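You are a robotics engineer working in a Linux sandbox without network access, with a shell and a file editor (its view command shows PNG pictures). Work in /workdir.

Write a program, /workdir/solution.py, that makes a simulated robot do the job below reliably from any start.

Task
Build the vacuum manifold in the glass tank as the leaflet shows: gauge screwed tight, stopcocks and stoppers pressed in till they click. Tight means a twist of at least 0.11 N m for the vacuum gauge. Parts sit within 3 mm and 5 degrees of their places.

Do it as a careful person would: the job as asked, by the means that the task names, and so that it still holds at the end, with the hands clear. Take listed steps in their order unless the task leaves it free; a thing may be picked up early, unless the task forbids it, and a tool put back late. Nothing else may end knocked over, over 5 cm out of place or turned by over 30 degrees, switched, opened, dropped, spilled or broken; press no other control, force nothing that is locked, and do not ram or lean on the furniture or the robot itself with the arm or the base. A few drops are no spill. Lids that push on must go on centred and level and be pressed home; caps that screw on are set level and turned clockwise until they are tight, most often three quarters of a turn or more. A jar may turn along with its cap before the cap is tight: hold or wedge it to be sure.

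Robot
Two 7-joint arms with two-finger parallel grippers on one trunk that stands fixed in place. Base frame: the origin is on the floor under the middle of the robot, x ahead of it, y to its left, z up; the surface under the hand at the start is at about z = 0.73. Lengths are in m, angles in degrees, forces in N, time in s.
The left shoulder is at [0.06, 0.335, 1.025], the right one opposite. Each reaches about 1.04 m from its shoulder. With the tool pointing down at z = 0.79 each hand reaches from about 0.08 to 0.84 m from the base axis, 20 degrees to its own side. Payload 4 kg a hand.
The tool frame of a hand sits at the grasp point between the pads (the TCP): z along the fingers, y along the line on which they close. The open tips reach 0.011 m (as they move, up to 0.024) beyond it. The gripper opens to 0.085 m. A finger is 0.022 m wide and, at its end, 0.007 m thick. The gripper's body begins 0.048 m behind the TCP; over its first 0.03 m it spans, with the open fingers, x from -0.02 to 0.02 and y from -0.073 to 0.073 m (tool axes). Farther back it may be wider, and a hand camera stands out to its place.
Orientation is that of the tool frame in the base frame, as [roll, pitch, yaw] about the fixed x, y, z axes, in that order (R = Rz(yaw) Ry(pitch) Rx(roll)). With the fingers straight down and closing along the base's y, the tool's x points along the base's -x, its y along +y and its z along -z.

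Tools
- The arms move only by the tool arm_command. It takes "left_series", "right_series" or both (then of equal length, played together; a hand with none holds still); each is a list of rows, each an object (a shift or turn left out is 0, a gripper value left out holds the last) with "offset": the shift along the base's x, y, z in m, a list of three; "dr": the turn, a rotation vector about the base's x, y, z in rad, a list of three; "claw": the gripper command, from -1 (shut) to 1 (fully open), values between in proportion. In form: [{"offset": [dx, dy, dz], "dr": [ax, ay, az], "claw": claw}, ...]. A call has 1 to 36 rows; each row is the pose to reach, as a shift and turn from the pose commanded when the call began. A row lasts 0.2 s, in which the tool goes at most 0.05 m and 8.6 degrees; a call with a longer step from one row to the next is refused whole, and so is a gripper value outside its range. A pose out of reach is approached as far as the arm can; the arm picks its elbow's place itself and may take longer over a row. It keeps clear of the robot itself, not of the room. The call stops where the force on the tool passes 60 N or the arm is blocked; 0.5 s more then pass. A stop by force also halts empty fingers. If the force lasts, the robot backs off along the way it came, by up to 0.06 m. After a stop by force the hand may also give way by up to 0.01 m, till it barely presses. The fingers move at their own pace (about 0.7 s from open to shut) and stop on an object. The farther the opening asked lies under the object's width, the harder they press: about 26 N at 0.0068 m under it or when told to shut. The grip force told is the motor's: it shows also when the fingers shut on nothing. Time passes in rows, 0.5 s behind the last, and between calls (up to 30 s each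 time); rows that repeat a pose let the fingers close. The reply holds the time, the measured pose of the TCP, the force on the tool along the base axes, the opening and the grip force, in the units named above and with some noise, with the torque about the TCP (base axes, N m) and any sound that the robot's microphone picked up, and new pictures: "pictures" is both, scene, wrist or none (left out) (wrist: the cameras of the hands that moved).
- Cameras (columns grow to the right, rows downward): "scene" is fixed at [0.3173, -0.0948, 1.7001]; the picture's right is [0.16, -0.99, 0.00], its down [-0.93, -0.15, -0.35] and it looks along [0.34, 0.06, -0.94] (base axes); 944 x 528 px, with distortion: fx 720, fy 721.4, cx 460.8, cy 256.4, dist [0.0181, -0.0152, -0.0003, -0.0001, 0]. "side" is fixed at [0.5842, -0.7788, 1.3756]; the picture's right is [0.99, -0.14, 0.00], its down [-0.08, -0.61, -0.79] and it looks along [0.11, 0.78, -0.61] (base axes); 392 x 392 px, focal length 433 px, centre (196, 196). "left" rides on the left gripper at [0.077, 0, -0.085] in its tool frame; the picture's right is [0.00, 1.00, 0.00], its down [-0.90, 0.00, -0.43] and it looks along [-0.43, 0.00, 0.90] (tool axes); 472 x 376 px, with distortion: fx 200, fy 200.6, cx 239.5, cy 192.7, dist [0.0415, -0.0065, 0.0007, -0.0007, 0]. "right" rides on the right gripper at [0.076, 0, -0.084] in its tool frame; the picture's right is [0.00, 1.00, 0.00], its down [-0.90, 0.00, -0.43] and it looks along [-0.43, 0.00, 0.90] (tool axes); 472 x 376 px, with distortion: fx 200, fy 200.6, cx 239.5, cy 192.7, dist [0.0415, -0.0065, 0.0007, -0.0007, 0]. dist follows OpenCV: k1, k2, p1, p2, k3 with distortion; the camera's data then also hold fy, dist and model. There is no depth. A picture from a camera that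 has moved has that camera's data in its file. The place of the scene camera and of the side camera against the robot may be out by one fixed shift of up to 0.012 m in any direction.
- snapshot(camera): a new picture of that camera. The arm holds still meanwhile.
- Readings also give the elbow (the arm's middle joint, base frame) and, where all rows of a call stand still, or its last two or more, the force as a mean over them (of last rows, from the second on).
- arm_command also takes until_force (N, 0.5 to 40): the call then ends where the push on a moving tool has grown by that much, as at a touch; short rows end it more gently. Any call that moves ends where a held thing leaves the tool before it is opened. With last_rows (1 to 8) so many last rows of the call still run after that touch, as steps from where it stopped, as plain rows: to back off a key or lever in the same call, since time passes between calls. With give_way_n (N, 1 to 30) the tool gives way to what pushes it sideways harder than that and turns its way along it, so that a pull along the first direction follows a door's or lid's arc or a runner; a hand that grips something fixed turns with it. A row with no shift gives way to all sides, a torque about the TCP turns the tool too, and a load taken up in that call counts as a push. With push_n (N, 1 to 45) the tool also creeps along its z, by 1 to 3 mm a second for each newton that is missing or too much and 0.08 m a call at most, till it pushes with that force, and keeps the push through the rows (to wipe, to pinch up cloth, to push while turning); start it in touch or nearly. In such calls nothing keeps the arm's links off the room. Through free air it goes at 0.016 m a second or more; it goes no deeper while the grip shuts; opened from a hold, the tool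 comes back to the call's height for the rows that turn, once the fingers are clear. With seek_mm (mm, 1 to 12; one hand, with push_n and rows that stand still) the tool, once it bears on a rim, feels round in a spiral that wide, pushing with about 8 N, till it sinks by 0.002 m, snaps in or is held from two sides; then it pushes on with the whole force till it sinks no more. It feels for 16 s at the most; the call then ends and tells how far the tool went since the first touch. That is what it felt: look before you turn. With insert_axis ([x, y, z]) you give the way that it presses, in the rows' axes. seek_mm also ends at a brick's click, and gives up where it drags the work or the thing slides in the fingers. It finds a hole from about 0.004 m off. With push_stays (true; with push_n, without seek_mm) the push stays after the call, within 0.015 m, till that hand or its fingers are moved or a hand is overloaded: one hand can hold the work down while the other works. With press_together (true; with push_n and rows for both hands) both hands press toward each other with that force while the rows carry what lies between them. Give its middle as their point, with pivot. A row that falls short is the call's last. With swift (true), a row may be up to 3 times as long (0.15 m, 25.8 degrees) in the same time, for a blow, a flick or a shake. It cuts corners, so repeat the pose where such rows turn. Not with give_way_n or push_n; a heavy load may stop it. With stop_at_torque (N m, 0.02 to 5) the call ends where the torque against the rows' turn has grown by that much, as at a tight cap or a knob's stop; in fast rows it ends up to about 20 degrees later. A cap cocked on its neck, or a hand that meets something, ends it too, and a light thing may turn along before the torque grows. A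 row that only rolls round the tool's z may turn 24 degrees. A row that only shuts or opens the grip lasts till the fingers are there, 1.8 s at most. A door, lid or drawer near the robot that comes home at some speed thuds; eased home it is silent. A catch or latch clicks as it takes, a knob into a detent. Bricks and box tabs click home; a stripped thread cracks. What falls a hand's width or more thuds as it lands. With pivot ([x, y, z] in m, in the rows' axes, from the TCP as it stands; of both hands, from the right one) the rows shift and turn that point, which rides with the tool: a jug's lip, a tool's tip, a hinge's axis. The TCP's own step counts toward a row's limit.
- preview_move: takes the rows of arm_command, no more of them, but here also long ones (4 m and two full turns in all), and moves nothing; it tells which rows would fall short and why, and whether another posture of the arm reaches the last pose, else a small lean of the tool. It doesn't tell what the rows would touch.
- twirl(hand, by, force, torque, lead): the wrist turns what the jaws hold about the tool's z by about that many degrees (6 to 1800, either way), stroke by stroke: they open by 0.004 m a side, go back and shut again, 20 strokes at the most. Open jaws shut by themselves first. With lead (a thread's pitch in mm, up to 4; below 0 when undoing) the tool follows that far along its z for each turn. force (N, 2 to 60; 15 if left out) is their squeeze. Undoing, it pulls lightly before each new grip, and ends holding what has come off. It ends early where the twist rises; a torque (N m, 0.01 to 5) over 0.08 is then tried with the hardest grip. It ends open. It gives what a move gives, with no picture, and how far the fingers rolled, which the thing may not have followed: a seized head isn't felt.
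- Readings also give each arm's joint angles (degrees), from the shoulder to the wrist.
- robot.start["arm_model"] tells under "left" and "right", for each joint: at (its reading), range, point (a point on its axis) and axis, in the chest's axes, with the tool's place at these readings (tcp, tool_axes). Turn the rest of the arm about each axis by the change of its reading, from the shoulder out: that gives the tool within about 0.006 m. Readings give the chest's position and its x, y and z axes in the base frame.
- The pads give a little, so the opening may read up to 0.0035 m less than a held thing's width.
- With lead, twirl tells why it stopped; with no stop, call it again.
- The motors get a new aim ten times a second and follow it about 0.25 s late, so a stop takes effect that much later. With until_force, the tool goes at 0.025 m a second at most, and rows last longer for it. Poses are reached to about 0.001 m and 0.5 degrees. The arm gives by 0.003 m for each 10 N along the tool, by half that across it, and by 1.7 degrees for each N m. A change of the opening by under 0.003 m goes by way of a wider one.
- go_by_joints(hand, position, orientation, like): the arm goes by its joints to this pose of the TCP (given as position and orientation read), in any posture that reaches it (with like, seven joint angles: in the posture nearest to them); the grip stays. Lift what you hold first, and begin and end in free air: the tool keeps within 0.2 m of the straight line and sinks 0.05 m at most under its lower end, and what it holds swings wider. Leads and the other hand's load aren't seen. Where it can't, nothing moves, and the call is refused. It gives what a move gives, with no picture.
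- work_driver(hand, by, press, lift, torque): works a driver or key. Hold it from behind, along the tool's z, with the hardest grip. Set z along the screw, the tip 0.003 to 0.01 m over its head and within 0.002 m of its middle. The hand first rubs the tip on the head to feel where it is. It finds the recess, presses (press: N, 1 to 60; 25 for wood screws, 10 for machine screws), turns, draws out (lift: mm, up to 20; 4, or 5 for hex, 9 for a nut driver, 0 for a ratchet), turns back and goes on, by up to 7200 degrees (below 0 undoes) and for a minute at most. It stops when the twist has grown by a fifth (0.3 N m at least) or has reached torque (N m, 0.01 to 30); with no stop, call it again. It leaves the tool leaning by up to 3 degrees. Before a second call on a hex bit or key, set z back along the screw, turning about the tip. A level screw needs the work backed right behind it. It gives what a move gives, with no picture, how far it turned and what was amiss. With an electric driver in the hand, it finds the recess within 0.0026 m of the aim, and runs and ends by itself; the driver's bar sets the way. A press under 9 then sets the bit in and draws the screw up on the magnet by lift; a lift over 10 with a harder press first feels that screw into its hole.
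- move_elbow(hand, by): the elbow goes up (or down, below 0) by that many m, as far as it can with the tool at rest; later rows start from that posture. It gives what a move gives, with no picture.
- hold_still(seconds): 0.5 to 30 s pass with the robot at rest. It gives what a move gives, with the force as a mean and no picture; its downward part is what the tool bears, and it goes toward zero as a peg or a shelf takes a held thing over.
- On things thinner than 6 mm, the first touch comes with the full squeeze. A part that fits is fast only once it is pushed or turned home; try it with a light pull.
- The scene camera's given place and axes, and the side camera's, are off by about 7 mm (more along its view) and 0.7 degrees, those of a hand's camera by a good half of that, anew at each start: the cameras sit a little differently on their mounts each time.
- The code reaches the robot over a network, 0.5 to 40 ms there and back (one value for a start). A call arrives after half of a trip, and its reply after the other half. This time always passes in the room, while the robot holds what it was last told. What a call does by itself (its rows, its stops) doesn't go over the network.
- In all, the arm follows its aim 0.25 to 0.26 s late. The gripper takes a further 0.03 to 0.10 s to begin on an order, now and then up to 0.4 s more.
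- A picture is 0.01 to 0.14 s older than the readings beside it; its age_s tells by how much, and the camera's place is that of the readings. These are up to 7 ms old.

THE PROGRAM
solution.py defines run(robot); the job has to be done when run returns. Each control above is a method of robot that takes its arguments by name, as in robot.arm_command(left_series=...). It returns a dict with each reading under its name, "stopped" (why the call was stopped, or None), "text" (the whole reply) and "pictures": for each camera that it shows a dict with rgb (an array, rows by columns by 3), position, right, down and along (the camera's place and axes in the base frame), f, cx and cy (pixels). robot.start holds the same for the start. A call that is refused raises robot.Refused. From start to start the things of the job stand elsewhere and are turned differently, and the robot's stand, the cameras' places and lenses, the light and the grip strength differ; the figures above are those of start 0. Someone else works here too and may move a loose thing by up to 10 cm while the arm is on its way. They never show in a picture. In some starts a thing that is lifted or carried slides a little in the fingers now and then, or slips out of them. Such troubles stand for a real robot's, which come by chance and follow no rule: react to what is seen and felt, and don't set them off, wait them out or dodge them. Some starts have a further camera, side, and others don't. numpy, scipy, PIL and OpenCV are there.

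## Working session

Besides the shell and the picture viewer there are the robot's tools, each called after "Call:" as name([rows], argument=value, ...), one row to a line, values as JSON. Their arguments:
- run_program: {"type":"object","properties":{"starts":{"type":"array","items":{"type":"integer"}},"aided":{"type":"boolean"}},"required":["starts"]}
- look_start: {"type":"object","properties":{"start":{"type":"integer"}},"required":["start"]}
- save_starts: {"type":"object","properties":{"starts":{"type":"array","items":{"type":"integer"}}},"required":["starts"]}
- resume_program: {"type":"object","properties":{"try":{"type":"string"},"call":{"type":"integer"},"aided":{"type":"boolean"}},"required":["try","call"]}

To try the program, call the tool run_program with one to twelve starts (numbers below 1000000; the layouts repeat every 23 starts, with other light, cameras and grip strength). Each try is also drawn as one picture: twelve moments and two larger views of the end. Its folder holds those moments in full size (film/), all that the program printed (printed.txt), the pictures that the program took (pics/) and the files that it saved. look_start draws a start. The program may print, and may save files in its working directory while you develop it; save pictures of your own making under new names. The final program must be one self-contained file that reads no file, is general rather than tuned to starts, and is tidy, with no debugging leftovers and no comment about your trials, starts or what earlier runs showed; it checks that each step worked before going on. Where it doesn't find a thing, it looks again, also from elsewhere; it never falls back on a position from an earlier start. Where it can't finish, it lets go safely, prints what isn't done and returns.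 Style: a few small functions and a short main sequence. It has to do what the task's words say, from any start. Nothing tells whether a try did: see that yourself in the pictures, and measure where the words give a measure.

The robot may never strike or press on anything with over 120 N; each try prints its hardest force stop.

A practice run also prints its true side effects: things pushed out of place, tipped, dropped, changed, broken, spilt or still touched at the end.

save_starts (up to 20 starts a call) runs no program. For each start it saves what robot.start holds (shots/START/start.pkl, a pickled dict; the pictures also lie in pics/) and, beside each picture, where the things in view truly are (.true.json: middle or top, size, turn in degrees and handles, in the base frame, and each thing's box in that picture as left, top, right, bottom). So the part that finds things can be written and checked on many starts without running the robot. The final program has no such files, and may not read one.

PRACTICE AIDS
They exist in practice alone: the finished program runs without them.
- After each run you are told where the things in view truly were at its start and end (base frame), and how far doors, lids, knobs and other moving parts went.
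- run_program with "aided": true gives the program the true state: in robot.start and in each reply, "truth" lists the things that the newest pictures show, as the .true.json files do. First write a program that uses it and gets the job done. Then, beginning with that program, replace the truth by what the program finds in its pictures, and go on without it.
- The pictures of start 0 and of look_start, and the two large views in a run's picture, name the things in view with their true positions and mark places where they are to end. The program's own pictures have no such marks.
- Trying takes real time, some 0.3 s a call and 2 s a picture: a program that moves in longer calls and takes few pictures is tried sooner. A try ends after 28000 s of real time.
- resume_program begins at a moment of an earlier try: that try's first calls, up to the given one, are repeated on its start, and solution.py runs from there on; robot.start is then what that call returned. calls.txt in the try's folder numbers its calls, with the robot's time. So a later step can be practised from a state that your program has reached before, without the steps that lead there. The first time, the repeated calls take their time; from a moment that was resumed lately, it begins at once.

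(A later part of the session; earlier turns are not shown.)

```bash
cd /workdir && sed -n 496,523p runs/054_start168/log.txt | cut -c1-200; echo ...; sed -n 665,906p runs/054_start168/log.txt | cut -c1-190
```

```text
[424 728] MOVE stopcock [452.2   6.5 746.5] 0 right 1.9 lean 8 open 36.5 36.5 to seat
[425 732]    r arm 17 p [453.9   7.2 859. ] w 36.8 F [0.5, 0.8, 1.1] Mz 0.0 q [ 34  40  -1  84  -7  57 110] el 1.35
[426 732]   snap 85 right
[426 732]    seen * stopcock 0.95 was 0.84 [-0.  -0.2  0. ] -0.2 T[-0.   0.  -0.5] tilt 0 dyaw 0.8
[427 735]    r arm 4 until_force=7 p [454.3   4.2 801.9] w 36.8 F [0.1, -0.6, -0.2] Mz 0.01
[428 735]   snap 86 right
[428 735]    seen * stopcock 0.88 was 0.84 [-0.   0.3  0. ] 0.5 T[ 0.  -0.2 -0.5] tilt 0 dyaw 0.3
[429 736]    r arm 3 p [452.2   5.7 789.9] w 36.8 F [-0.1, -0.4, -0.3] Mz 0.0
[430 737]    r arm 2 p [453.7   5.6 790.7] w 36.8 F [-0.4, 0.2, -0.1] Mz -0.01
[431 739]    r arm 7 until_force=4 p [453.5   5.4 770.7] w 36.8 F [-0.6, -0.4, 0.3] Mz -0.01
[432 740]    r arm 1 p [453.5   5.4 770.9] w 14.8 F [-0.6, 0.0, -0.3] Mz 0.02
[433 742]    r arm 3 p [453.3   5.  790.8] w 14.8 F [-0.3, -0.2, -0.3] Mz -0.02
[434 746]    r arm 21 p [701.8 -35.1 928.5] w 14.8 F [-0.5, -0.1, -1.8] Mz -0.03 q [ 35  57  33  38 -26  80  -8] el 1.25
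[435 746]   snap 87 right
[435 746]    hold stopcock 0.94 change [-0.2  0.  -0. ] [ 0.2 -0.3 -1.2] was T[ 0.5 -0.3 -0.1] tilt 0 dyaw 0.4 is T[ 0.6 -0.4 -0.1] tilt 0 dyaw -0.8
[435 746]    seen * cover 0.88 was 0.79 [-0.2  0.   0. ] -0.3 T[0.4 0.  0. ] tilt 0 dyaw -0.1
[436 749]    r arm 4 until_force=7 p [700.9 -36.8 891.1] w 14.8 F [-0.7, 0.3, 0.6] Mz -0.01
[436 749]    aim stopcock [702.4 -35.6 835. ] 0
[437 750]    r arm 2 until_force=7 p [700.9 -35.8 888.2] w 14.8 F [-0.8, 1.5, -0.4] Mz 0.0
[438 752]    r arm 9 until_force=2.5 p [700.6 -35.8 882.6] w 14.8 F [0.4, 0.3, 0.1] Mz 0.0 q [ 37  59  35  44 -28  74  -8] el 1.23 stopped in row 9 (right hand): the force on the tool changed
[438 752]    dab 0 [-0.2  0.1 -2.3] [-0.2  0.2 -0.2]
[439 754]    r arm 9 until_force=2.5 p [701.2 -35.8 875.9] w 14.8 F [0.9, 0.4, -0.6] Mz -0.01 q [ 37  60  34  44 -28  73  -8] el 1.23 heard: snap stopped in row 9 (right hand): the force on the tool c
[439 754]    left 0.0 off [ 0.7 -0. ] 1
[440 755]    r arm 1 p [701.2 -36.  876.8] w 36.7 F [1.0, -0.4, -0.3] Mz 0.01
[441 757]    r arm 5 p [700.9 -37.  922.3] w 36.7 F [-0.1, 0.1, 0.0] Mz -0.03
[442 757]   snap 88 right
[442 757]    placed stopcock 0.73 True [ 0.5 -0.3  0. ] [0. 0. 1.] T[ 0.5 -0.4  0.5] tilt 0 dyaw -2.0
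[442 757] CHECKPOINT 442
...
[561 910] MOVE orange [597.4 267.4 764.9] 0 left 3.3 lean 16 open 41.4 41.4 to seat
[562 916]    l arm 29 p [598.7 271.4 850.6] w 42.0 F [0.2, -0.3, -0.2] Mz 0.01 q [-14  50 -25  72   5  67 113] el 1.29
[563 916]   snap 112 left
[563 916]    seen * orange 0.85 was 0.89 [0.1 0.  0. ] 0.0 T[0.5 0.6 0.1] tilt 0
[564 918]    l arm 4 p [599.8 269.6 828.4] w 42.0 F [0.0, 0.5, 0.1] Mz -0.01
[565 919]    l arm 2 p [599.5 270.7 827.4] w 42.0 F [0.6, -0.7, -0.1] Mz -0.01
[566 921]    l arm 6 until_force=4 p [599.1 270.8 809. ] w 42.0 F [0.0, -0.1, -0.5] Mz -0.03
[567 922]    l arm 1 p [599.2 270.8 809.2] w 19.6 F [-0.1, 0.2, 0.1] Mz -0.01
[568 923]    l arm 3 p [599.7 270.9 829.1] w 19.6 F [-0.5, -0.1, -0.1] Mz -0.01
[569 927]    l arm 16 p [698.6 -33.8 976.5] w 18.5 F [-0.7, -0.1, -0.4] Mz 0.03 q [31 52  3 38  0 73 -5] el 1.28
[570 927]   snap 113 left
[570 927]    hold orange 0.47 slid 0.52 1.7  change [ 0.   0.  -0.1] [0.  0.4 0. ] was T[-0.   0.2  0.8] tilt 1 is T[0.1 0.1 0.7] tilt 1
[570 927]    seen * cover 0.72 was 0.79 [ 2.9 -0.2  0. ] 1.5 T[-3.  0.  0.] tilt 0 dyaw -1.5
[571 929]    l arm 3 until_force=7 p [704.6 -34.6 953.2] w 18.5 F [-0.5, -1.5, -0.4] Mz -0.03
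[571 929]    aim orange [707.5 -35.4 858. ] 1
[572 930]    l arm 2 until_force=7 p [705.5 -33.9 950.7] w 18.5 F [-0.8, -0.6, -0.9] Mz 0.01
[573 931]    l arm 2 p [704.1 -33.9 950.2] w 18.5 F [-0.1, 1.1, -0.6] Mz 0.01
[574 932]    l arm 9 until_force=2.5 p [703.9 -33.8 947.1] w 18.1 F [-0.1, 1.0, 0.0] Mz -0.02 q [31 54  3 39  0 70 -6] el 1.27 stopped in row 7 (left hand): the force on the tool changed 
[574 932]    dab 0 [ 0.4  1.1 -0.1] [-0.   0.4 -0.3]
[575 933]    l arm 2 p [704.9 -35.  949.3] w 18.1 F [0.2, -0.9, -0.2] Mz 0.0
[576 934]    l arm 2 p [704.8 -33.9 950.6] w 18.1 F [-0.7, 0.5, -0.1] Mz -0.02
[577 936]    l arm 9 until_force=2.5 p [704.6 -33.3 947.1] w 18.1 F [0.0, 1.5, -0.2] Mz -0.02 q [31 54  3 40  0 69 -6] el 1.27 stopped in row 7 (left hand): the force on the tool changed 
[577 936]    dab 1 [ 0.9 -0.4 -0. ] [ 0.1 -0.1 -0.2]
[578 937]    l arm 2 p [704.8 -34.2 949.5] w 18.1 F [-0.4, 0.1, 0.2] Mz -0.01
[579 938]    l arm 2 p [704.7 -35.2 950.6] w 18.1 F [0.1, 0.1, -0.7] Mz 0.0
[580 939]    l arm 2 p [704.7 -35.2 950.7] w 18.1 F [-0.4, 0.2, 0.9] Mz 0.03
[581 940]    l arm 2 p [704.5 -34.  949.8] w 18.1 F [0.3, 0.4, -0.7] Mz 0.03
[582 942]    l arm 8 until_force=2.5 p [704.9 -34.  947.2] w 18.1 F [0.9, -0.6, 1.1] Mz 0.01 stopped in row 7 (left hand): the force on the tool changed 
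[582 942]    dab 2 [0.1 0.1 0. ] [-0.   0.4  0.3]
[583 943]    l arm 2 p [705.2 -35.  949.3] w 18.1 F [-0.5, -0.1, 0.5] Mz 0.02
[584 945]    l arm 8 until_force=2.5 p [705.3 -35.5 947.2] w 18.1 F [-0.3, -0.5, 1.2] Mz 0.0 stopped in row 7 (left hand): the force on the tool changed 
[584 945]    dab 3 [-1.4 -0.8  0.1] [ 0.1 -0.1 -0.2]
[585 946]    l arm 2 p [706.3 -34.5 950.4] w 18.1 F [0.6, 0.7, 0.4] Mz 0.02
[586 946]    l arm 2 p [705.5 -33.9 949.4] w 18.1 F [0.0, 0.0, -0.4] Mz 0.0
[587 947]    l arm 2 p [705.7 -33.2 950.3] w 18.1 F [0.3, 0.4, -0.9] Mz -0.01
[588 948]    l arm 2 p [706.4 -34.6 950.3] w 18.1 F [-0.6, 0.0, -0.3] Mz -0.01
[589 950]    l arm 9 until_force=2.5 p [706.1 -33.8 946.9] w 18.1 F [0.7, -0.5, 0.1] Mz -0.04 q [31 54  3 39  0 70 -6] el 1.27 stopped in row 5 (left hand): the force on the tool changed 
[589 950]    dab 4 [ 0.2 -1.8 -0.2] [ 0.1 -0.1 -0.2]
[590 951]    l arm 2 p [704.6 -36.1 949.9] w 18.1 F [0.2, -1.1, 0.5] Mz -0.02
[591 952]    l arm 2 p [703.3 -35.2 950.8] w 18.1 F [-0.7, 0.8, -0.3] Mz -0.02
[592 954]    l arm 9 until_force=2.5 p [703.9 -35.3 947. ] w 18.1 F [0.3, 0.1, 1.1] Mz 0.0 q [31 54  3 39  0 70 -7] el 1.27 stopped in row 7 (left hand): the force on the tool changed 
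[592 954]    dab 5 [-0.9  1.  -0.2] [0.1 0.2 0.3]
[593 955]    l arm 2 p [702.6 -31.9 950. ] w 18.1 F [-0.1, 0.7, -0.4] Mz 0.0
[594 956]    l arm 2 p [703.8 -32.6 950.1] w 18.1 F [0.3, 0.0, 0.5] Mz 0.03
[595 957]    l arm 8 until_force=2.5 p [704.9 -32.4 947.2] w 18.1 F [-0.3, 0.9, 0.4] Mz 0.04 stopped in row 6 (left hand): the force on the tool changed 
[595 957]    dab 6 [ 1.8 -0.3  0. ] [ 0.1  0.2 -0.2]
[596 958]    l arm 2 p [704.  -36.1 949.8] w 18.1 F [0.9, -0.6, -0.8] Mz -0.03
[597 960]    l arm 8 until_force=2.5 p [703.7 -37.3 947.2] w 18.1 F [-0.8, -0.3, 0.4] Mz 0.01 stopped in row 5 (left hand): the force on the tool changed 
[597 960]    dab 7 [-2.8  0.8  0.1] [ 0.2 -0.3  0.2]
[598 961]    l arm 2 p [702.5 -32.1 950.3] w 18.1 F [-0.4, 0.4, 0.5] Mz -0.03
[599 962]    l arm 2 p [703.5 -32.4 950. ] w 18.1 F [-0.1, 0.3, -0.7] Mz -0.01
[600 962]    l arm 2 p [703.  -31.9 950.1] w 18.1 F [0.1, 0.3, -0.4] Mz -0.02
[601 964]    l arm 8 until_force=2.5 p [702.3 -32.4 947.3] w 18.1 F [0.5, 1.2, 0.3] Mz 0.02 stopped in row 4 (left hand): the force on the tool changed 
[601 964]    dab 8 [2.3 1.5 0.2] [ 0.2 -0.3  0.2]
[602 965]    l arm 2 p [706.6 -32.6 949.7] w 18.1 F [0.0, -0.3, 0.3] Mz 0.03
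[603 966]    l arm 8 until_force=2.5 p [706.4 -32.4 947.2] w 18.1 F [0.1, 0.2, 0.7] Mz -0.02 stopped in row 5 (left hand): the force on the tool changed 
[603 966]    dab 9 [ 0.9 -1.7  0.1] [-0.4  0.2 -0.3]
[604 967]    l arm 2 p [706.9 -34.1 949.6] w 18.1 F [-1.0, 0.6, 0.4] Mz 0.0
[605 968]    l arm 2 p [706.7 -35.3 950.6] w 18.1 F [-0.4, -0.4, -0.1] Mz -0.01
[606 970]    l arm 9 until_force=2.5 p [707.9 -35.  947.2] w 18.1 F [-0.4, -0.4, 0.6] Mz 0.02 q [31 55  3 37  0 71 -6] el 1.26 stopped in row 8 (left hand): the force on the tool changed 
[606 970]    dab 10 [-1.1 -3.   0. ] [ 0.1  0.2 -0.2]
[607 971]    l arm 2 p [702.1 -35.3 949.9] w 18.1 F [-0.7, -0.1, -0.2] Mz 0.02
[608 973]    l arm 8 until_force=2.5 p [701.2 -35.  947.1] w 18.1 F [-0.1, -0.1, 0.7] Mz -0.01 stopped in row 7 (left hand): the force on the tool changed 
[608 973]    dab 11 [-0.3  3.1 -0. ] [ 0.1 -0.2 -0.3]
[609 974]    l arm 2 p [702.6 -35.9 950. ] w 18.1 F [0.2, 0.7, 1.1] Mz 0.0
[610 975]    l arm 2 p [703.6 -35.8 949.7] w 18.1 F [0.1, 0.3, 0.1] Mz 0.03
[611 976]    l arm 2 p [701.6 -35.9 950.2] w 18.1 F [0.2, 0.0, -0.1] Mz -0.02
[612 976]    l arm 2 p [703.9 -36.8 950.3] w 18.1 F [-0.7, 0.8, 0.9] Mz 0.02
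[613 979]    l arm 9 until_force=2.5 p [701.9 -36.4 947. ] w 18.1 F [0.7, -0.1, 1.6] Mz 0.0 q [31 54  3 40  0 70 -7] el 1.27 stopped in row 8 (left hand): the force on the tool changed 
[613 979]    dab 12 [-1.9  3.1 -0.2] [-0.   0.2  0.2]
[613 979]    left 9.9 off [-2.6 -2.2] 1
[614 980]    l arm 4 p [702.9 -35.9 957. ] w 18.1 F [-0.7, 0.5, -0.5] Mz -0.02
[614 980] TROUBLE the orange did not go in
[615 981]    l arm 2 p [703.7 -33.8 976.5] w 18.1 F [0.3, 0.3, 0.2] Mz -0.02
[616 981]   snap 114 left
[616 981]    hold orange 0.55 change [ 0.   0.  -0.1] [-0.   0.3  0. ] was T[0.3 0.1 0.8] tilt 1 is T[0.5 0.1 0.7] tilt 1
[616 981]    seen * cover 0.75 was 0.79 [1.9 0.2 0. ] -0.4 T[-4.9 -0.2  0. ] tilt 0 dyaw -1.1
[617 983]    l arm 3 until_force=7 p [706.6 -34.6 952.5] w 18.1 F [0.5, 0.3, -0.3] Mz -0.01
[617 983]    aim orange [709.  -35.2 858. ] 1
[618 984]    l arm 2 until_force=7 p [705.8 -34.4 950.1] w 18.1 F [0.0, -0.5, -0.6] Mz -0.01
[619 985]    l arm 2 p [706.7 -34.1 950. ] w 18.1 F [-1.0, 0.2, -0.2] Mz 0.02
[620 986]    l arm 8 until_force=2.5 p [706.9 -34.2 946.9] w 18.1 F [-0.9, -0.2, 0.2] Mz 0.03 stopped in row 7 (left hand): the force on the tool changed 
[620 986]    dab 0 [-0.4 -0.2 -0.2] [-0.2  0.3  0.1]
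[621 987]    l arm 2 p [705.4 -33.5 949.9] w 18.1 F [-0.1, 0.1, 0.0] Mz -0.05
[622 989]    l arm 8 until_force=2.5 p [705.5 -33.6 947.1] w 18.1 F [0.1, -0.2, -0.2] Mz 0.02 stopped in row 5 (left hand): the force on the tool changed 
[622 989]    dab 1 [1.  0.4 0. ] [ 0.3 -0.2  0.1]
[623 990]    l arm 2 p [706.  -34.6 950.1] w 18.1 F [-0.3, 0.1, -0.9] Mz 0.02
[624 991]    l arm 2 p [704.7 -33.6 949.9] w 18.1 F [-0.3, 1.0, 0.3] Mz 0.01
[625 992]    l arm 2 p [704.9 -34.8 950.3] w 18.1 F [-0.3, 0.1, -0.1] Mz 0.01
[626 994]    l arm 9 until_force=2.5 p [704.4 -34.6 947.1] w 18.1 F [0.5, -0.2, 0.2] Mz -0.01 q [31 54  2 39  0 70 -6] el 1.27 stopped in row 7 (left hand): the force on the tool changed 
[626 994]    dab 2 [-0.5  1.7  0. ] [-0.2 -0.2  0.1]
[627 994]    l arm 2 p [708.1 -32.7 950.1] w 18.1 F [0.3, 0.0, -0.2] Mz -0.04
[628 996]    l arm 2 p [707.2 -33.8 950.4] w 18.1 F [0.1, 0.0, -0.2] Mz 0.01
[629 997]    l arm 9 until_force=2.5 p [707.7 -34.  947.1] w 18.1 F [-0.1, -0.2, 0.3] Mz 0.0 q [30 55  2 38  0 71 -6] el 1.26 stopped in row 7 (left hand): the force on the tool changed 
[629 997]    dab 3 [-0.3 -1.5  0. ] [-0.1 -0.1  0. ]
[630 998]    l arm 2 p [706.3 -36.7 949.2] w 18.1 F [0.3, 0.0, 0.0] Mz -0.01
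[631 999]    l arm 2 p [706.2 -35.4 951. ] w 18.1 F [-0.2, 0.3, 0.3] Mz -0.01
[632 1001]    l arm 9 until_force=2.5 p [705.7 -35.4 947.1] w 18.1 F [0.4, 0.2, 0.0] Mz -0.01 q [31 55  2 38  0 71 -6] el 1.27 stopped in row 6 (left hand): the force on the tool changed 
[632 1001]    dab 4 [-1.4  0.8  0. ] [-0.1  0.   0.1]
[633 1002]    l arm 2 p [707.3 -31.9 950.6] w 18.1 F [-0.7, -0.1, -0.4] Mz -0.06
[634 1003]    l arm 2 p [707.4 -33.  949.2] w 18.1 F [0.1, 0.0, -0.8] Mz -0.02
[635 1005]    l arm 8 until_force=2.5 p [707.5 -33.1 947. ] w 18.1 F [-0.4, 0.5, 0.2] Mz 0.01 stopped in row 6 (left hand): the force on the tool changed 
[635 1005]    dab 5 [ 0.8 -1.2 -0.1] [-0.1  0.1  0.1]
[636 1006]    l arm 2 p [706.6 -35.1 949.8] w 18.1 F [0.1, 0.2, 0.1] Mz 0.01
[637 1006]    l arm 2 p [707.7 -35.9 950.3] w 18.1 F [0.7, -0.3, -1.3] Mz -0.01
[638 1008]    l arm 9 until_force=2.5 p [707.8 -36.3 947.2] w 18.1 F [0.3, 1.1, 0.5] Mz 0.01 q [31 55  2 36  0 71 -6] el 1.26 stopped in row 8 (left hand): the force on the tool changed 
[638 1008]    dab 6 [-2.  -1.2  0.1] [ 0.2  0.1 -0.1]
[639 1009]    l arm 2 p [703.4 -33.5 950.4] w 18.1 F [-0.5, -0.4, 0.2] Mz 0.04
[640 1010]    l arm 2 p [705.1 -33.6 948.7] w 18.1 F [-0.4, 0.2, 0.2] Mz 0.02
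[641 1011]    l arm 2 p [704.4 -33.1 950.9] w 18.1 F [-0.1, 0.2, 0.4] Mz -0.04
[642 1012]    l arm 2 p [703.3 -33.5 949.9] w 18.1 F [-0.6, 0.2, -0.5] Mz 0.0
[643 1014]    l arm 8 until_force=2.5 p [704.6 -33.2 947. ] w 18.1 F [-0.4, 0.4, 0.7] Mz -0.01 stopped in row 4 (left hand): the force on the tool changed 
[643 1014]    dab 7 [ 1.3  1.7 -0.1] [ 0.2  0.1 -0.1]
[644 1014]    l arm 2 p [705.6 -32.  950.7] w 18.1 F [0.5, 0.1, -0.6] Mz 0.03
[645 1015]    l arm 2 p [706.7 -31.8 950.3] w 18.1 F [0.8, 0.6, -0.5] Mz -0.04
[646 1018]    l arm 9 until_force=2.5 p [706.6 -31.8 947.4] w 18.1 F [0.2, 0.4, 0.2] Mz 0.0 q [30 55  2 38  0 71 -6] el 1.27 stopped in row 8 (left hand): the force on the tool changed 
[646 1018]    dab 8 [ 2.5 -0.5  0.3] [ 0.2  0.1 -0.1]
[647 1018]    l arm 2 p [706.5 -33.3 949.2] w 18.1 F [0.5, -0.9, -0.9] Mz 0.02
[648 1019]    l arm 2 p [705.7 -34.6 950.4] w 18.1 F [-0.1, 0.0, 0.8] Mz -0.02
[649 1020]    l arm 2 p [707.3 -34.2 950. ] w 18.1 F [-0.6, -0.1, -0.7] Mz 0.01
[650 1021]    l arm 2 p [706.4 -33.8 951. ] w 18.1 F [0.1, -0.1, 0.7] Mz 0.0
[651 1023]    l arm 9 until_force=2.5 p [706.1 -33.5 947. ] w 18.1 F [0.3, -0.9, 0.4] Mz -0.02 q [30 55  2 38  0 70 -6] el 1.27 stopped in row 7 (left hand): the force on the tool changed 
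[651 1023]    dab 9 [ 0.5 -0.  -0.1] [-0.  -0.1 -0.2]
[652 1024]    l arm 2 p [708.8 -32.8 949.7] w 18.1 F [-0.3, -0.5, -0.8] Mz -0.02
[653 1026]    l arm 8 until_force=2.5 p [708.6 -33.6 947.2] w 18.1 F [-0.5, 1.1, -1.1] Mz 0.0 stopped in row 7 (left hand): the force on the tool changed 
[653 1026]    dab 10 [ 0.2 -2.4  0.1] [-0.  -0.   0.3]
[654 1027]    l arm 2 p [708.3 -31.8 949.3] w 18.1 F [-0.4, 0.9, 0.4] Mz 0.0
[655 1029]    l arm 8 until_force=2.5 p [707.4 -32.1 947. ] w 18.1 F [-0.6, -0.3, -0.5] Mz 0.01 stopped in row 7 (left hand): the force on the tool changed 
[655 1029]    dab 11 [ 1.8 -1.4 -0.1] [-0.  -0.  -0.2]
[656 1030]    l arm 2 p [707.2 -35.5 949.9] w 18.1 F [-0.9, 0.8, -0.7] Mz 0.01
[657 1030]    l arm 2 p [706.9 -37.  950. ] w 18.1 F [0.2, 0.5, 0.5] Mz -0.01
[658 1031]    l arm 2 p [706.9 -36.9 950.1] w 18.1 F [-0.8, 0.9, 0.3] Mz 0.0
[659 1032]    l arm 2 p [705.9 -37.2 950.3] w 18.1 F [0.8, -0.6, 0.4] Mz 0.0
[660 1034]    l arm 9 until_force=2.5 p [704.8 -37.  947.3] w 18.1 F [0.3, 0.3, 0.4] Mz 0.02 q [31 55  2 38  0 71 -7] el 1.26 stopped in row 7 (left hand): the force on the tool changed 
[660 1034]    dab 12 [-2.6  1.9  0.2] [0.  0.1 0.4]
[660 1034]    left 10.2 off [-1.5 -2.9] 1
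[661 1036]    l arm 4 p [704.8 -36.6 957.5] w 18.1 F [-0.8, 0.0, -0.3] Mz -0.03
[661 1036] TROUBLE the orange did not go in
[662 1040]    l arm 19 p [ 391.4  571.1 1004.1] w 18.1 F [-0.4, 0.6, 0.5] Mz 0.03 q [-20  16  20  95  -6  69  15] el 1.43
[664 1044]    r arm 19 p [625.4  45.3 855.5] w 25.2 F [-0.7, -0.2, -0.4] Mz 0.0 q [53 48  7 89 68 31 86] el 1.31
[665 1044]   snap 115 right
[667 1049]    r arm 19 p [656.6  31.6 912.5] w 25.2 F [0.8, 0.1, -0.2] Mz 0.02 q [38 42  7 77  5 34 11] el 1.34
[668 1053]    r arm 19 p [686.6  15.6 918.1] w 25.2 F [-0.3, 1.0, 1.0] Mz -0.02 q [ 31  51  22  56 -37  62 -91] el 1.29
[669 1053]   snap 116 right
[671 1057]    r arm 14 p [720.4 -40.7 914.1] w 25.2 F [0.2, -0.4, 0.4] Mz 0.0 q [  4  68  -6  31 -39  84  11] el 1.18
[672 1057]   snap 117 right
[674 1059]    r arm 6 p [687.2   6.  914.2] w 25.2 F [0.9, 0.3, -0.4] Mz -0.02
[675 1059]   snap 118 right
[677 1060]    r arm 5 p [661.7  50.9 913. ] w 25.2 F [0.7, 0.9, -0.6] Mz -0.01
[678 1060]   snap 119 right
[680 1063]    r arm 9 p [639.3  41.  896.6] w 25.2 F [-1.5, 0.4, -0.1] Mz -0.01 q [66 47 33 88 28 22 19] el 1.3
[681 1063]   snap 120 right
[683 1067]    r arm 18 p [699.1  17.4 920.4] w 25.2 F [0.3, -0.2, -0.4] Mz -0.02 q [ 27  52  14  51 -29  63 -36] el 1.28
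[684 1067]   snap 121 right
[685 1072]    r arm 19 p [ 389.7 -569.8 1004.3] w 25.2 F [0.0, -0.6, 0.7] Mz 0.0 q [ -7  17  38  96 -11  69  -6] el 1.43
[686 1076]    l arm 19 p [707.4 -36.3 977.1] w 18.1 F [-0.1, -0.7, -0.7] Mz 0.0 q [30 55  1 32  0 76 -6] el 1.27
[687 1076]   snap 122 left
[687 1076]    hold orange 0.53 change [-0.2  0.  -0.1] [ 0.  -0.1 -0. ] was T[-0.1  0.6  0.1] tilt 1 is T[0.1 0.6 0. ] tilt 1
[687 1076]    seen * cover nan was 0.79 [0. 0. 0.] 0.0 T[-4.9 -0.2  0. ] tilt 0 dyaw -1.1
[688 1078]    l arm 3 until_force=7 p [705.3 -33.4 954.1] w 18.1 F [-0.7, -0.4, 0.1] Mz 0.01
[688 1078]    aim orange [709.  -35.2 858. ] 1
[689 1079]    l arm 2 until_force=7 p [705.7 -34.1 950.2] w 18.1 F [0.3, -0.4, 0.1] Mz 0.0
[690 1080]    l arm 2 p [706.2 -35.  949.8] w 18.1 F [0.1, -0.4, 0.2] Mz -0.04
[691 1081]    l arm 2 p [706.5 -34.  949.4] w 18.1 F [0.5, 0.4, -0.7] Mz 0.0
[692 1082]    l arm 8 until_force=2.5 p [707.2 -32.7 947.1] w 18.1 F [0.3, 0.2, 0.7] Mz -0.01 stopped in row 4 (left hand): the force on the tool changed 
[692 1082]    dab 0 [ 1.5 -0.7  0.1] [0.1 0.2 0.4]
[693 1083]    l arm 2 p [705.7 -34.5 949.9] w 18.1 F [-0.6, 0.7, 0.3] Mz 0.0
[694 1084]    l arm 2 p [706.6 -34.3 949.9] w 18.1 F [0.0, -0.3, 0.3] Mz 0.03
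[695 1086]    l arm 8 until_force=2.5 p [705.8 -34.3 947.3] w 18.1 F [0.2, -0.4, 0.4] Mz -0.01 stopped in row 5 (left hand): the force on the tool changed 
[695 1086]    dab 1 [0.1 0.9 0.3] [ 0.1  0.2 -0. ]
[696 1086]    l arm 2 p [707.1 -35.3 949. ] w 18.1 F [-0.2, 0.2, -0.5] Mz -0.01
[697 1087]    l arm 2 p [707.8 -33.7 950.4] w 18.1 F [0.7, -0.5, 0.3] Mz -0.02
[698 1088]    l arm 2 p [706.7 -34.5 951.3] w 18.1 F [-0.1, -0.3, 0.4] Mz 0.0
[699 1089]    l arm 2 p [707.8 -34.4 949.4] w 18.1 F [0.2, 0.1, -0.4] Mz -0.03
[700 1091]    l arm 8 until_force=2.5 p [707.5 -33.5 947.1] w 18.1 F [0.3, -0.6, 0.5] Mz 0.0 stopped in row 6 (left hand): the force on the tool changed 
[700 1091]    dab 2 [ 0.3 -1.3  0.1] [-0.2 -0.1 -0.1]
[701 1092]    l arm 2 p [706.7 -35.1 949.3] w 18.1 F [0.0, 0.4, 0.4] Mz -0.01
[702 1094]    l arm 8 until_force=2.5 p [706.5 -34.7 947.1] w 18.1 F [0.0, 0.4, 0.0] Mz -0.02 stopped in row 7 (left hand): the force on the tool changed 
[702 1094]    dab 3 [-0.6 -0.1  0.1] [-0.  -0.1 -0. ]
[703 1095]    l arm 2 p [706.8 -34.  949.8] w 18.1 F [0.2, 0.4, 0.3] Mz 0.04
[704 1097]    l arm 8 until_force=2.5 p [706.6 -34.1 947.2] w 18.1 F [0.2, 0.2, 0.4] Mz 0.0 stopped in row 6 (left hand): the force on the tool changed 
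[704 1097]    dab 4 [-0.  -0.3  0.2] [-0.  -0.1 -0. ]
[705 1098]    l arm 2 p [706.  -35.4 949.4] w 18.1 F [0.6, 0.2, -0.1] Mz 0.04
[706 1098]    l arm 2 p [704.1 -36.8 950.8] w 18.1 F [-1.1, 0.6, -0.5] Mz 0.01
[707 1099]    l arm 2 p [705.8 -35.2 949.3] w 18.1 F [-0.2, -0.6, -0.4] Mz 0.01
[708 1100]    l arm 2 p [705.6 -35.2 950.3] w 18.1 F [-0.4, -0.2, 0.5] Mz 0.01
[709 1102]    l arm 9 until_force=2.5 p [705.8 -36.  947. ] w 18.1 F [-0.1, -0.3, 1.2] Mz -0.02 q [30 55  1 38  0 71 -7] el 1.26 stopped in row 8 (left hand): the force on the tool changed 
[709 1102]    dab 5 [-1.8  0.9 -0. ] [ 0.  0. -0.]
[710 1103]    l arm 2 p [705.6 -32.3 949.2] w 18.1 F [0.7, -0.1, -0.4] Mz 0.0
[711 1105]    l arm 8 until_force=2.5 p [705.  -32.5 947. ] w 18.1 F [1.3, -0.4, 0.8] Mz -0.01 stopped in row 7 (left hand): the force on the tool changed 
[711 1105]    dab 6 [ 1.7  1.1 -0. ] [-0.  -0.1 -0. ]
[712 1106]    l arm 2 p [707.3 -34.8 949.4] w 18.1 F [-0.3, 0.5, -0.5] Mz 0.02
[713 1107]    l arm 2 p [708.5 -35.7 950.3] w 18.1 F [-0.9, -0.4, 0.4] Mz 0.0
[714 1108]    l arm 2 p [707.1 -34.  950.5] w 18.1 F [0.6, -0.8, 0.0] Mz -0.01
[715 1109]    l arm 2 p [707.8 -36.1 950.2] w 18.1 F [0.2, -0.3, 0.3] Mz -0.02
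[716 1110]    l arm 9 until_force=2.5 p [708.4 -35.2 947.1] w 18.1 F [0.7, -0.1, 0.2] Mz 0.01 q [30 55  1 37  0 71 -6] el 1.26 stopped in row 5 (left hand): the force on the tool changed 
[716 1110]    dab 7 [-1.3 -1.8  0.1] [ 0.  0. -0.]
[717 1111]    l arm 2 p [704.4 -36.6 949. ] w 18.1 F [0.2, -0.5, 0.4] Mz 0.03
[718 1112]    l arm 2 p [704.2 -34.6 950.2] w 18.1 F [0.0, 0.4, 0.5] Mz 0.02
[719 1113]    l arm 2 p [704.3 -35.9 950. ] w 18.1 F [0.2, -0.1, 0.3] Mz 0.02
[720 1114]    l arm 2 p [704.  -34.  950.9] w 18.1 F [0.8, -0.3, -0.4] Mz 0.01
[721 1116]    l arm 9 until_force=2.5 p [704.  -35.3 947.1] w 18.1 F [-0.2, 0.1, 1.0] Mz 0.02 q [30 54  1 39  0 70 -7] el 1.27 stopped in row 7 (left hand): the force on the tool changed 
[721 1116]    dab 8 [-0.8  2.6  0.1] [ 0.  0. -0.]
[722 1117]    l arm 2 p [707.1 -35.7 948.7] w 18.1 F [-0.4, -0.1, -0.3] Mz 0.02
[723 1118]    l arm 2 p [707.6 -37.5 950.7] w 18.1 F [-0.1, -0.6, -0.3] Mz -0.03
[724 1119]    l arm 2 p [707.1 -35.8 950.2] w 18.1 F [0.2, -0.7, -0.5] Mz -0.02
[725 1120]    l arm 2 p [707.  -36.1 950.5] w 18.1 F [0.2, -0.3, 0.0] Mz 0.06
[726 1121]    l arm 9 until_force=2.5 p [707.2 -35.8 947.2] w 18.1 F [-0.5, 0.8, 0.1] Mz -0.03 q [30 55  1 37  0 71 -7] el 1.26 stopped in row 5 (left hand): the force on the tool changed 
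[726 1121]    dab 9 [-1.7 -0.5  0.2] [ 0.  0. -0.]
[727 1122]    l arm 2 p [704.3 -33.9 950.3] w 18.1 F [-0.2, -0.2, -0.7] Mz 0.0
[728 1124]    l arm 9 until_force=2.5 p [704.3 -33.7 947. ] w 18.1 F [-0.3, 0.3, -0.3] Mz -0.01 q [30 54  1 39  0 70 -7] el 1.27 stopped in row 7 (left hand): the force on the tool changed 
[728 1124]    dab 10 [ 0.7  2.1 -0. ] [ 0.  0. -0.]
[729 1125]    l arm 2 p [708.3 -32.7 949.8] w 18.1 F [1.0, -0.2, 0.0] Mz 0.0
[730 1127]    l arm 8 until_force=2.5 p [708.8 -31.7 942.7] w 18.1 F [1.0, 1.0, -0.5] Mz 0.0
[730 1127]    dab 11 [ 2.2 -3.1 -4.3] [ 0.1 -0.3  0.5]
[731 1129]    l arm 8 until_force=2.5 p [707.9 -31.9 938.3] w 18.1 F [0.2, -0.8, 1.0] Mz -0.01 heard: pop stopped in row 8 (left hand): the force on the tool changed 
[732 1131]    l arm 6 push_n=3 give_way_n=1 p [708.2 -31.7 938. ] w 18.1 F [0.4, 1.2, 2.1] Mz 0.01
[732 1131]    left 1.0 off [1.8 2.4] 0
[733 1132]    l arm 1 p [707.9 -31.6 936. ] w 41.2 F [-0.5, 0.3, 0.0] Mz 0.03 heard: thud
[734 1133]    l arm 5 p [707.5 -30.4 980.2] w 41.2 F [1.1, 0.4, 0.8] Mz 0.0
[735 1133]   snap 123 left
[737 1135]    l arm 6 p [629.4 -14.8 938.7] w 41.2 F [0.3, -0.5, 0.5] Mz 0.0
[738 1135]   snap 124 left
[740 1138]    l arm 11 p [705.4  44.9 927.3] w 41.2 F [0.8, 0.3, 0.0] Mz 0.04 q [-20  62 -64  78  32  32  85] el 1.23
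[741 1138]   snap 125 left
[743 1142]    l arm 13 p [655.9 -33.  943.9] w 41.2 F [-1.0, 0.4, -0.1] Mz -0.01 q [ 37  58 -12  35  32  84  -7] el 1.25
[744 1142]   snap 126 left
[746 1144]    l arm 7 p [681.8   9.8 943.5] w 41.2 F [-0.1, -0.6, -1.0] Mz 0.04
[747 1144]   snap 127 left
[747 1144]    placed orange 0.22 True [ 1.7 -2.7  0. ] [0. 0. 0.] T?
[749 1146]    l arm 6 p [640.3 -25.3 874.6] w 41.2 F [0.0, -0.1, -0.2] Mz -0.01
[750 1146]   snap 128 left
[752 1150]    l arm 15 p [633.4 -25.9 862.9] w 41.2 F [0.2, -0.4, 0.1] Mz 0.0 q [41 47 -8 91 80 40 31] el 1.31
[753 1150]   snap 129 left
[755 1156]    l arm 28 p [733.4  63.5 924.1] w 41.2 F [-0.9, 0.6, -0.2] Mz -0.01 q [ -2  70 -30  27 -16  83 -46] el 1.17
[756 1156]   snap 130 left
[758 1159]    l arm 11 p [692.2  36.6 922.6] w 41.2 F [-0.6, 0.5, 0.7] Mz -0.01 q [  5  50 -29  60  10  55  -4] el 1.3
[759 1159]   snap 131 left
[761 1163]    l arm 17 p [ 389.   570.1 1004.7] w 41.2 F [-0.1, 0.8, 0.3] Mz -0.02 q [-46  16 -12  95   3  68   7] el 1.43
[762 1167]    r arm 18 p [735.1 -89.1 868.1] w 25.2 F [0.6, -0.2, -0.7] Mz -0.02 q [  4  69   9  37 -53  83 -31] el 1.17
[763 1167]   snap 132 right
[763 1167]    found orange [772.   33.2 738.7] 89 0.72 [  66.2  103.2 -120.1] T[ 0.  -0.2  0.3] tilt 89
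```

```bash
cd /workdir && sed -n 254,282p runs/054_start174/log.txt | cut -c1-220; sed -n 190,206p runs/054_start174/calls.txt; cat src/b_model.py | head -150
```

```text
[191 306] MOVE gasket [510.   43.3 735.5] 0 left 1.1 lean 0 open 82 82 to seat
[192 315]    l arm 13 p [511.   43.5 860.5] w 82.5 F [0.9, -0.8, 0.4] Mz 0.03 q [ 10  47 -40  82  32  62  34] el 1.31
[193 315]   snap 43 left
[193 315]    seen * gasket 0.75 was 0.85 [-0.2 -0.2  0. ] -0.0 T[ 0.3 -0.1 -0.5] tilt 0 dyaw 0.1
[194 320]    l arm 6 until_force=7 p [509.   43.1 768.7] w 82.5 F [-0.2, -0.1, -0.3] Mz 0.02
[195 320]   snap 44 left
[195 320]    seen * gasket 0.86 was 0.85 [0.1 0.3 0. ] 0.0 T[ 0.1 -0.4 -0.5] tilt 0 dyaw 0.1
[196 321]    l arm 3 p [510.4  43.2 756. ] w 82.5 F [-0.1, -0.2, -0.5] Mz 0.02
[197 322]    l arm 3 until_force=4 p [509.6  43.5 751.7] w 82.5 F [0.2, 0.2, 0.0] Mz 0.02
[198 324]    l arm 1 p [509.8  43.5 752.1] w 60.1 F [-0.6, -0.1, 0.1] Mz 0.0
[199 325]    l arm 3 p [509.   43.2 771.1] w 60.1 F [-0.6, -0.4, -0.1] Mz 0.02
[200 327]    l arm 6 p [579.7  39.  878.7] w 0.2 F [0.5, -1.1, 0.0] Mz 0.03 stopped in row 6 (left hand): the held thing left the tool; the commanded pose is now the measured one
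[200 327] TROUBLE the gasket slipped in the fingers
[200 327] TROUBLE the gasket slipped in the fingers
[202 330]    l arm 13 p [555.5  64.3 910.8] w 0.2 F [-0.4, 0.0, 0.5] Mz -0.04 q [ -7  42 -58  98  58  45 105] el 1.34
[203 330]   snap 45 left
[205 332]    l arm 7 p [562.3  15.7 908.1] w 0.2 F [-0.7, 0.0, 0.0] Mz -0.02
[206 332]   snap 46 left
[208 338]    l arm 24 p [609.3  73.9 910.1] w 0.2 F [0.5, -0.3, 1.0] Mz 0.03 q [  2  47 -24  67  -4  63 -49] el 1.31
[209 338]   snap 47 left
[211 339]    l arm 5 p [604.8   2.2 907.4] w 0.2 F [-0.2, -0.4, 0.5] Mz -0.01
[212 339]   snap 48 left
[214 341]    l arm 4 p [533.5 -11.6 909.7] w 0.2 F [1.0, 0.6, 0.1] Mz -0.06
[215 341]   snap 49 left
[217 344]    l arm 11 p [508.5 -48.3 896.6] w 0.2 F [-0.1, 0.4, 0.5] Mz 0.01 q [ 57  50  -7  74  52  74 -33] el 1.29
[218 344]   snap 50 left
[218 344]    found gasket [519.8  40.8 728.1] 0 0.62 [ -59.8    1.9 -134. ] T[0.2 0.2 6.9] tilt 180 dyaw 0.3
[218 344] CHECKPOINT 218
[219 344] MOVE stopper [437.3  56.8 739.3] 0 left 5.0 lean 0 open 39.8 39.8 to (None, array([556.1, 196.7, 730. ]), 0)
190 306.0 s arm_command
191 312.2 s preview_move
192 315.4 s arm_command
193 315.4 s snapshot
194 319.9 s arm_command
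195 319.9 s snapshot
196 321.2 s arm_command
197 322.3 s arm_command
198 323.9 s arm_command
199 325.1 s arm_command
200 327.0 s arm_command
201 327.1 s preview_move
202 330.2 s arm_command
203 330.2 s snapshot
204 330.4 s preview_move
205 332.3 s arm_command
206 332.3 s snapshot

# ---------------------------------------------------------------- shapes of the parts

Solid = namedtuple('Solid', 'round middle half colour')
UNSEEN = ('glass', 'bevel')
CLEAR = (*UNSEEN, 'tube')
DIRECTIONS = unit(heading(np.arange(300) * 137.5) + Z * np.tan(np.arcsin(np.linspace(-0.997, 0.997, 300)))[:, None])


def rod(width, low, high, colour):
    return Solid(True, Z * (low + high) / 2, np.array([width, width, high - low]) / 2, colour)


def block(length, width, low, high, colour, x=0, y=0):
    return Solid(False, np.array([x, y, (low + high) / 2]), np.array([length, width, high - low]) / 2, colour)


def walls(length, width, thick, low, high, colour):
    return [part for s in (-1, 1) for part in (
        block(length, thick, low, high, colour, y=s * (width - thick) / 2),
        block(thick, width, low, high, colour, x=s * (length - thick) / 2))]


def distance_to(solid, points):
    out = np.abs(points - solid.middle)
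    if solid.round:
        out = np.stack([norm(out[..., :2]), out[..., 2]], -1) - solid.half[1:]
    else:
        out = out - solid.half
    return norm(np.maximum(out, 0)) + np.minimum(out.max(-1), 0)


def ray_hit(solid, origin, rays):
    """How far along each ray it enters the solid; infinite for a miss."""
    o, d = origin - solid.middle, np.where(np.abs(rays) < 1e-9, 1e-9, rays)
    enter, leave = (-np.sign(d) * solid.half - o) / d, (np.sign(d) * solid.half - o) / d
    enter, leave = enter.max(-1), leave.min(-1)
    if solid.round:
        a, b = np.sum(d[:, :2] ** 2, -1), d[:, :2] @ o[:2]
        root = np.sqrt(np.maximum(b * b - a * (o[:2] @ o[:2] - solid.half[0] ** 2), 0))
        enter, leave = np.maximum(enter, (-b - root) / a), np.minimum(leave, (-b + root) / a)
    return np.where((enter < leave) & (enter > 0), enter, np.inf)


def ring(radius, step):
    return heading(np.linspace(0, 360, max(8, int(6.3 * radius / step)), endpoint=False))


def edges_of(solid, step):
    """Rows of a point on an edge and the outward normals of the two faces that meet there."""
    if solid.round:
        return [(solid.middle + out * solid.half + Z * s * solid.half, out, Z * s)
                for s in (-1, 1) for out in ring(solid.half[0], step)]
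    rows = []
    for (a, b, along), s, t in itertools.product(((X, Y, Z), (Y, Z, X), (Z, X, Y)), (-1, 1), (-1, 1)):
        for u in spread(-1, 1, step / (solid.half @ along))[1:-1]:
            rows.append((solid.middle + (s * a + t * b + u * along) * solid.half, s * a, t * b))
    return rows


def skin_of(solid, step):
    """Rows of a point on the surface and the outward normal there."""
    if solid.round:
        sides = [(solid.middle + (out + Z * u) * solid.half, out) for out in ring(solid.half[0], step)
                 for u in spread(-1, 1, step / solid.half[2])]
        return sides + [(solid.middle + (out * r + Z * s) * solid.half, Z * s) for s in (-1, 1)
                        for r in spread(0, 1, step / solid.half[0])[1:] for out in ring(r * solid.half[0], step)]
    cells = lattice(*[spread(-1, 1, step / half) for half in solid.half])
    return [(solid.middle + cell * solid.half, out) for out in np.r_[np.eye(3), -np.eye(3)]
            for cell in cells[cells @ out > 0.999]]


class Shape:
    """Solids stacked along z from the foot, and holes (x, y, z, width) that show as circles."""

    def __init__(self, solids, holes=()):
        self.solids, self.holes = solids, np.reshape(holes, (-1, 4))
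        self.opaque = [s for s in solids if s.colour not in CLEAR]
        self.height = max(s.middle[2] + s.half[2] for s in solids)
        self.middle = Z * self.height / 2
        self.radius = max(norm(np.abs(s.middle - self.middle) + s.half * [1, not s.round, 1]) for s in solids)
        self.small = self.radius < 50
        drawn = [s for s in solids if s.colour not in UNSEEN]
        point, a, b = np.moveaxis([row for s in drawn for row in edges_of(s, 2 if self.small else 5)], 1, 0)
        real = self.outside(point + (a - b) * 0.2, drawn) & self.outside(point + (b - a) * 0.2, drawn)
        rims = [(hole[:3] + out * hole[3] / 2, np.cross(Z, out)) for hole in self.holes for out in ring(hole[3] / 2, 3)]
        self.edges = np.concatenate([np.stack([point, np.cross(a, b)], 1)[real], np.reshape(rims, (-1, 2, 3))])
        rows = [(s.colour, *row) for s in solids for row in skin_of(s, 2.5 if self.small else 4)]
        colours, point, out = map(np.array, zip(*rows))
        bare = self.outside(point + out * 0.2, solids)
        self.skin, self.normals, self.colours = point[bare], out[bare], colours[bare]
        telling = ~np.isin(self.colours, UNSEEN)
        for hole in self.holes:
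            telling &= (norm(self.skin[:, :2] - hole[:2]) > hole[3] / 2 + 0.5) | (self.skin[:, 2] < hole[2] - 0.1)
        some = np.random.default_rng(0).permutation(np.flatnonzero(telling))[:300]
        self.patches, self.patch_normals, self.patch_colours = self.skin[some], self.normals[some], self.colours[some]

    @staticmethod
    def outside(points, solids):
        return np.all([distance_to(s, points) > 0 for s in solids], 0)

    def facing(self):
        """For each of DIRECTIONS, how much of each patch shows from there."""
        itself = [Thing('', frame(), self)]
        return np.array([np.maximum(self.patch_normals @ way, 0) * ~hidden(way * 400, self.patches, itself)
                         for way in DIRECTIONS])

    def outline(self, eye):
        """Points and directions of the edges, with the flanks of round solids as seen from the eye."""
        side = unit(np.cross(Z, eye))
        flanks = [(s.middle + (side * sign + Z * u) * s.half, Z) for s in self.solids if s.round
                  for sign in (-1, 1) for u in spread(-1, 1, 2 / s.half[2])[1:-1]]
        return np.moveaxis(np.concatenate([self.edges, np.reshape(flanks, (-1, 2, 3))]), 1, 0)


def cartridge(colour):
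    return Shape([rod(5.6, 0, 11.2, 'tube'), rod(14, 10, 11.2, 'bevel'), rod(16, 11.2, 27.5, 'milky'),
                  rod(16, 27.5, 61.5, 'tube'), rod(19.2, 61.5, 69.8, colour)], [(0, 0, 69.8, 12.4)])


PORTS = (-73, -40, 40, 73)
STAND_ROW = (-54, -18, 18, 54)
STANDS = {'tube stand': 3.5, 'parts stand': 6.7}
CARTRIDGES = ('orange', 'green', 'purple', 'yellow')
SHAPES = {
    'tank': Shape([block(220, 96, 0, 4, 'navy'), *walls(190, 60, 7, 4, 96, 'glass')]),
    'rack': Shape([block(173, 42.4, 0, 46, 'blue'), rod(14, 46, 79.5, 'blue')], [(x, 0, 46, 16.7) for x in PORTS]),
    'gasket': Shape([*walls(190, 60, 10.5, 6, 11, 'dark'), *walls(175, 45, 3, 0, 6, 'dark')]),
    'cover': Shape([block(190, 60, 5, 18, 'white'), block(167, 37, 0, 5, 'white')],
                   [(x, 0, 18, 6) for x in (0, *PORTS)]),
    'tube stand': Shape([block(148.5, 112, 0, 27, 'grey')], [(x, y, 27, 17) for y in (-28, 28) for x in STAND_ROW]),
    'parts stand': Shape([block(148.5, 111, 0, 15, 'grey')],
                         [(x, y, 15, d) for y, d in ((-4.2, 12.6), (-39.2, 6)) for x in STAND_ROW] + [(0, 38, 15, 6)]),
    'tube': Shape([rod(12, 0, 4.5, 'bevel'), rod(16, 4.5, 75, 'tube')]),
    'gauge': Shape([rod(5.6, 0, 8, 'brass'), rod(13.2, 8, 20, 'brass'), rod(32, 20, 23.3, 'dark'),
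                    rod(37.7, 23.3, 39.6, 'dark'), rod(33.8, 39.6, 40, 'white')]),
    'stopcock': Shape([rod(5.6, 0, 9, 'milky'), rod(14.5, 9, 33, 'milky'), block(3.5, 7, 11.8, 22.2, 'red', y=-9.2)],
                      [(0, 0, 33, 6.6)]),
    'stopper': Shape([rod(10.4, 0, 1.3, 'bevel'), rod(11, 1.3, 8.2, 'dark'), rod(16, 7, 8.2, 'bevel'),
                      rod(17.7, 8.2, 18.6, 'dark')]),
    **{colour: cartridge(colour) for colour in CARTRIDGES},
}


class Hull:
    """A shape that is only ever in the way: its solids and points on them."""
    small, holes = False, ()

    def __init__(self, solids, steps):
```

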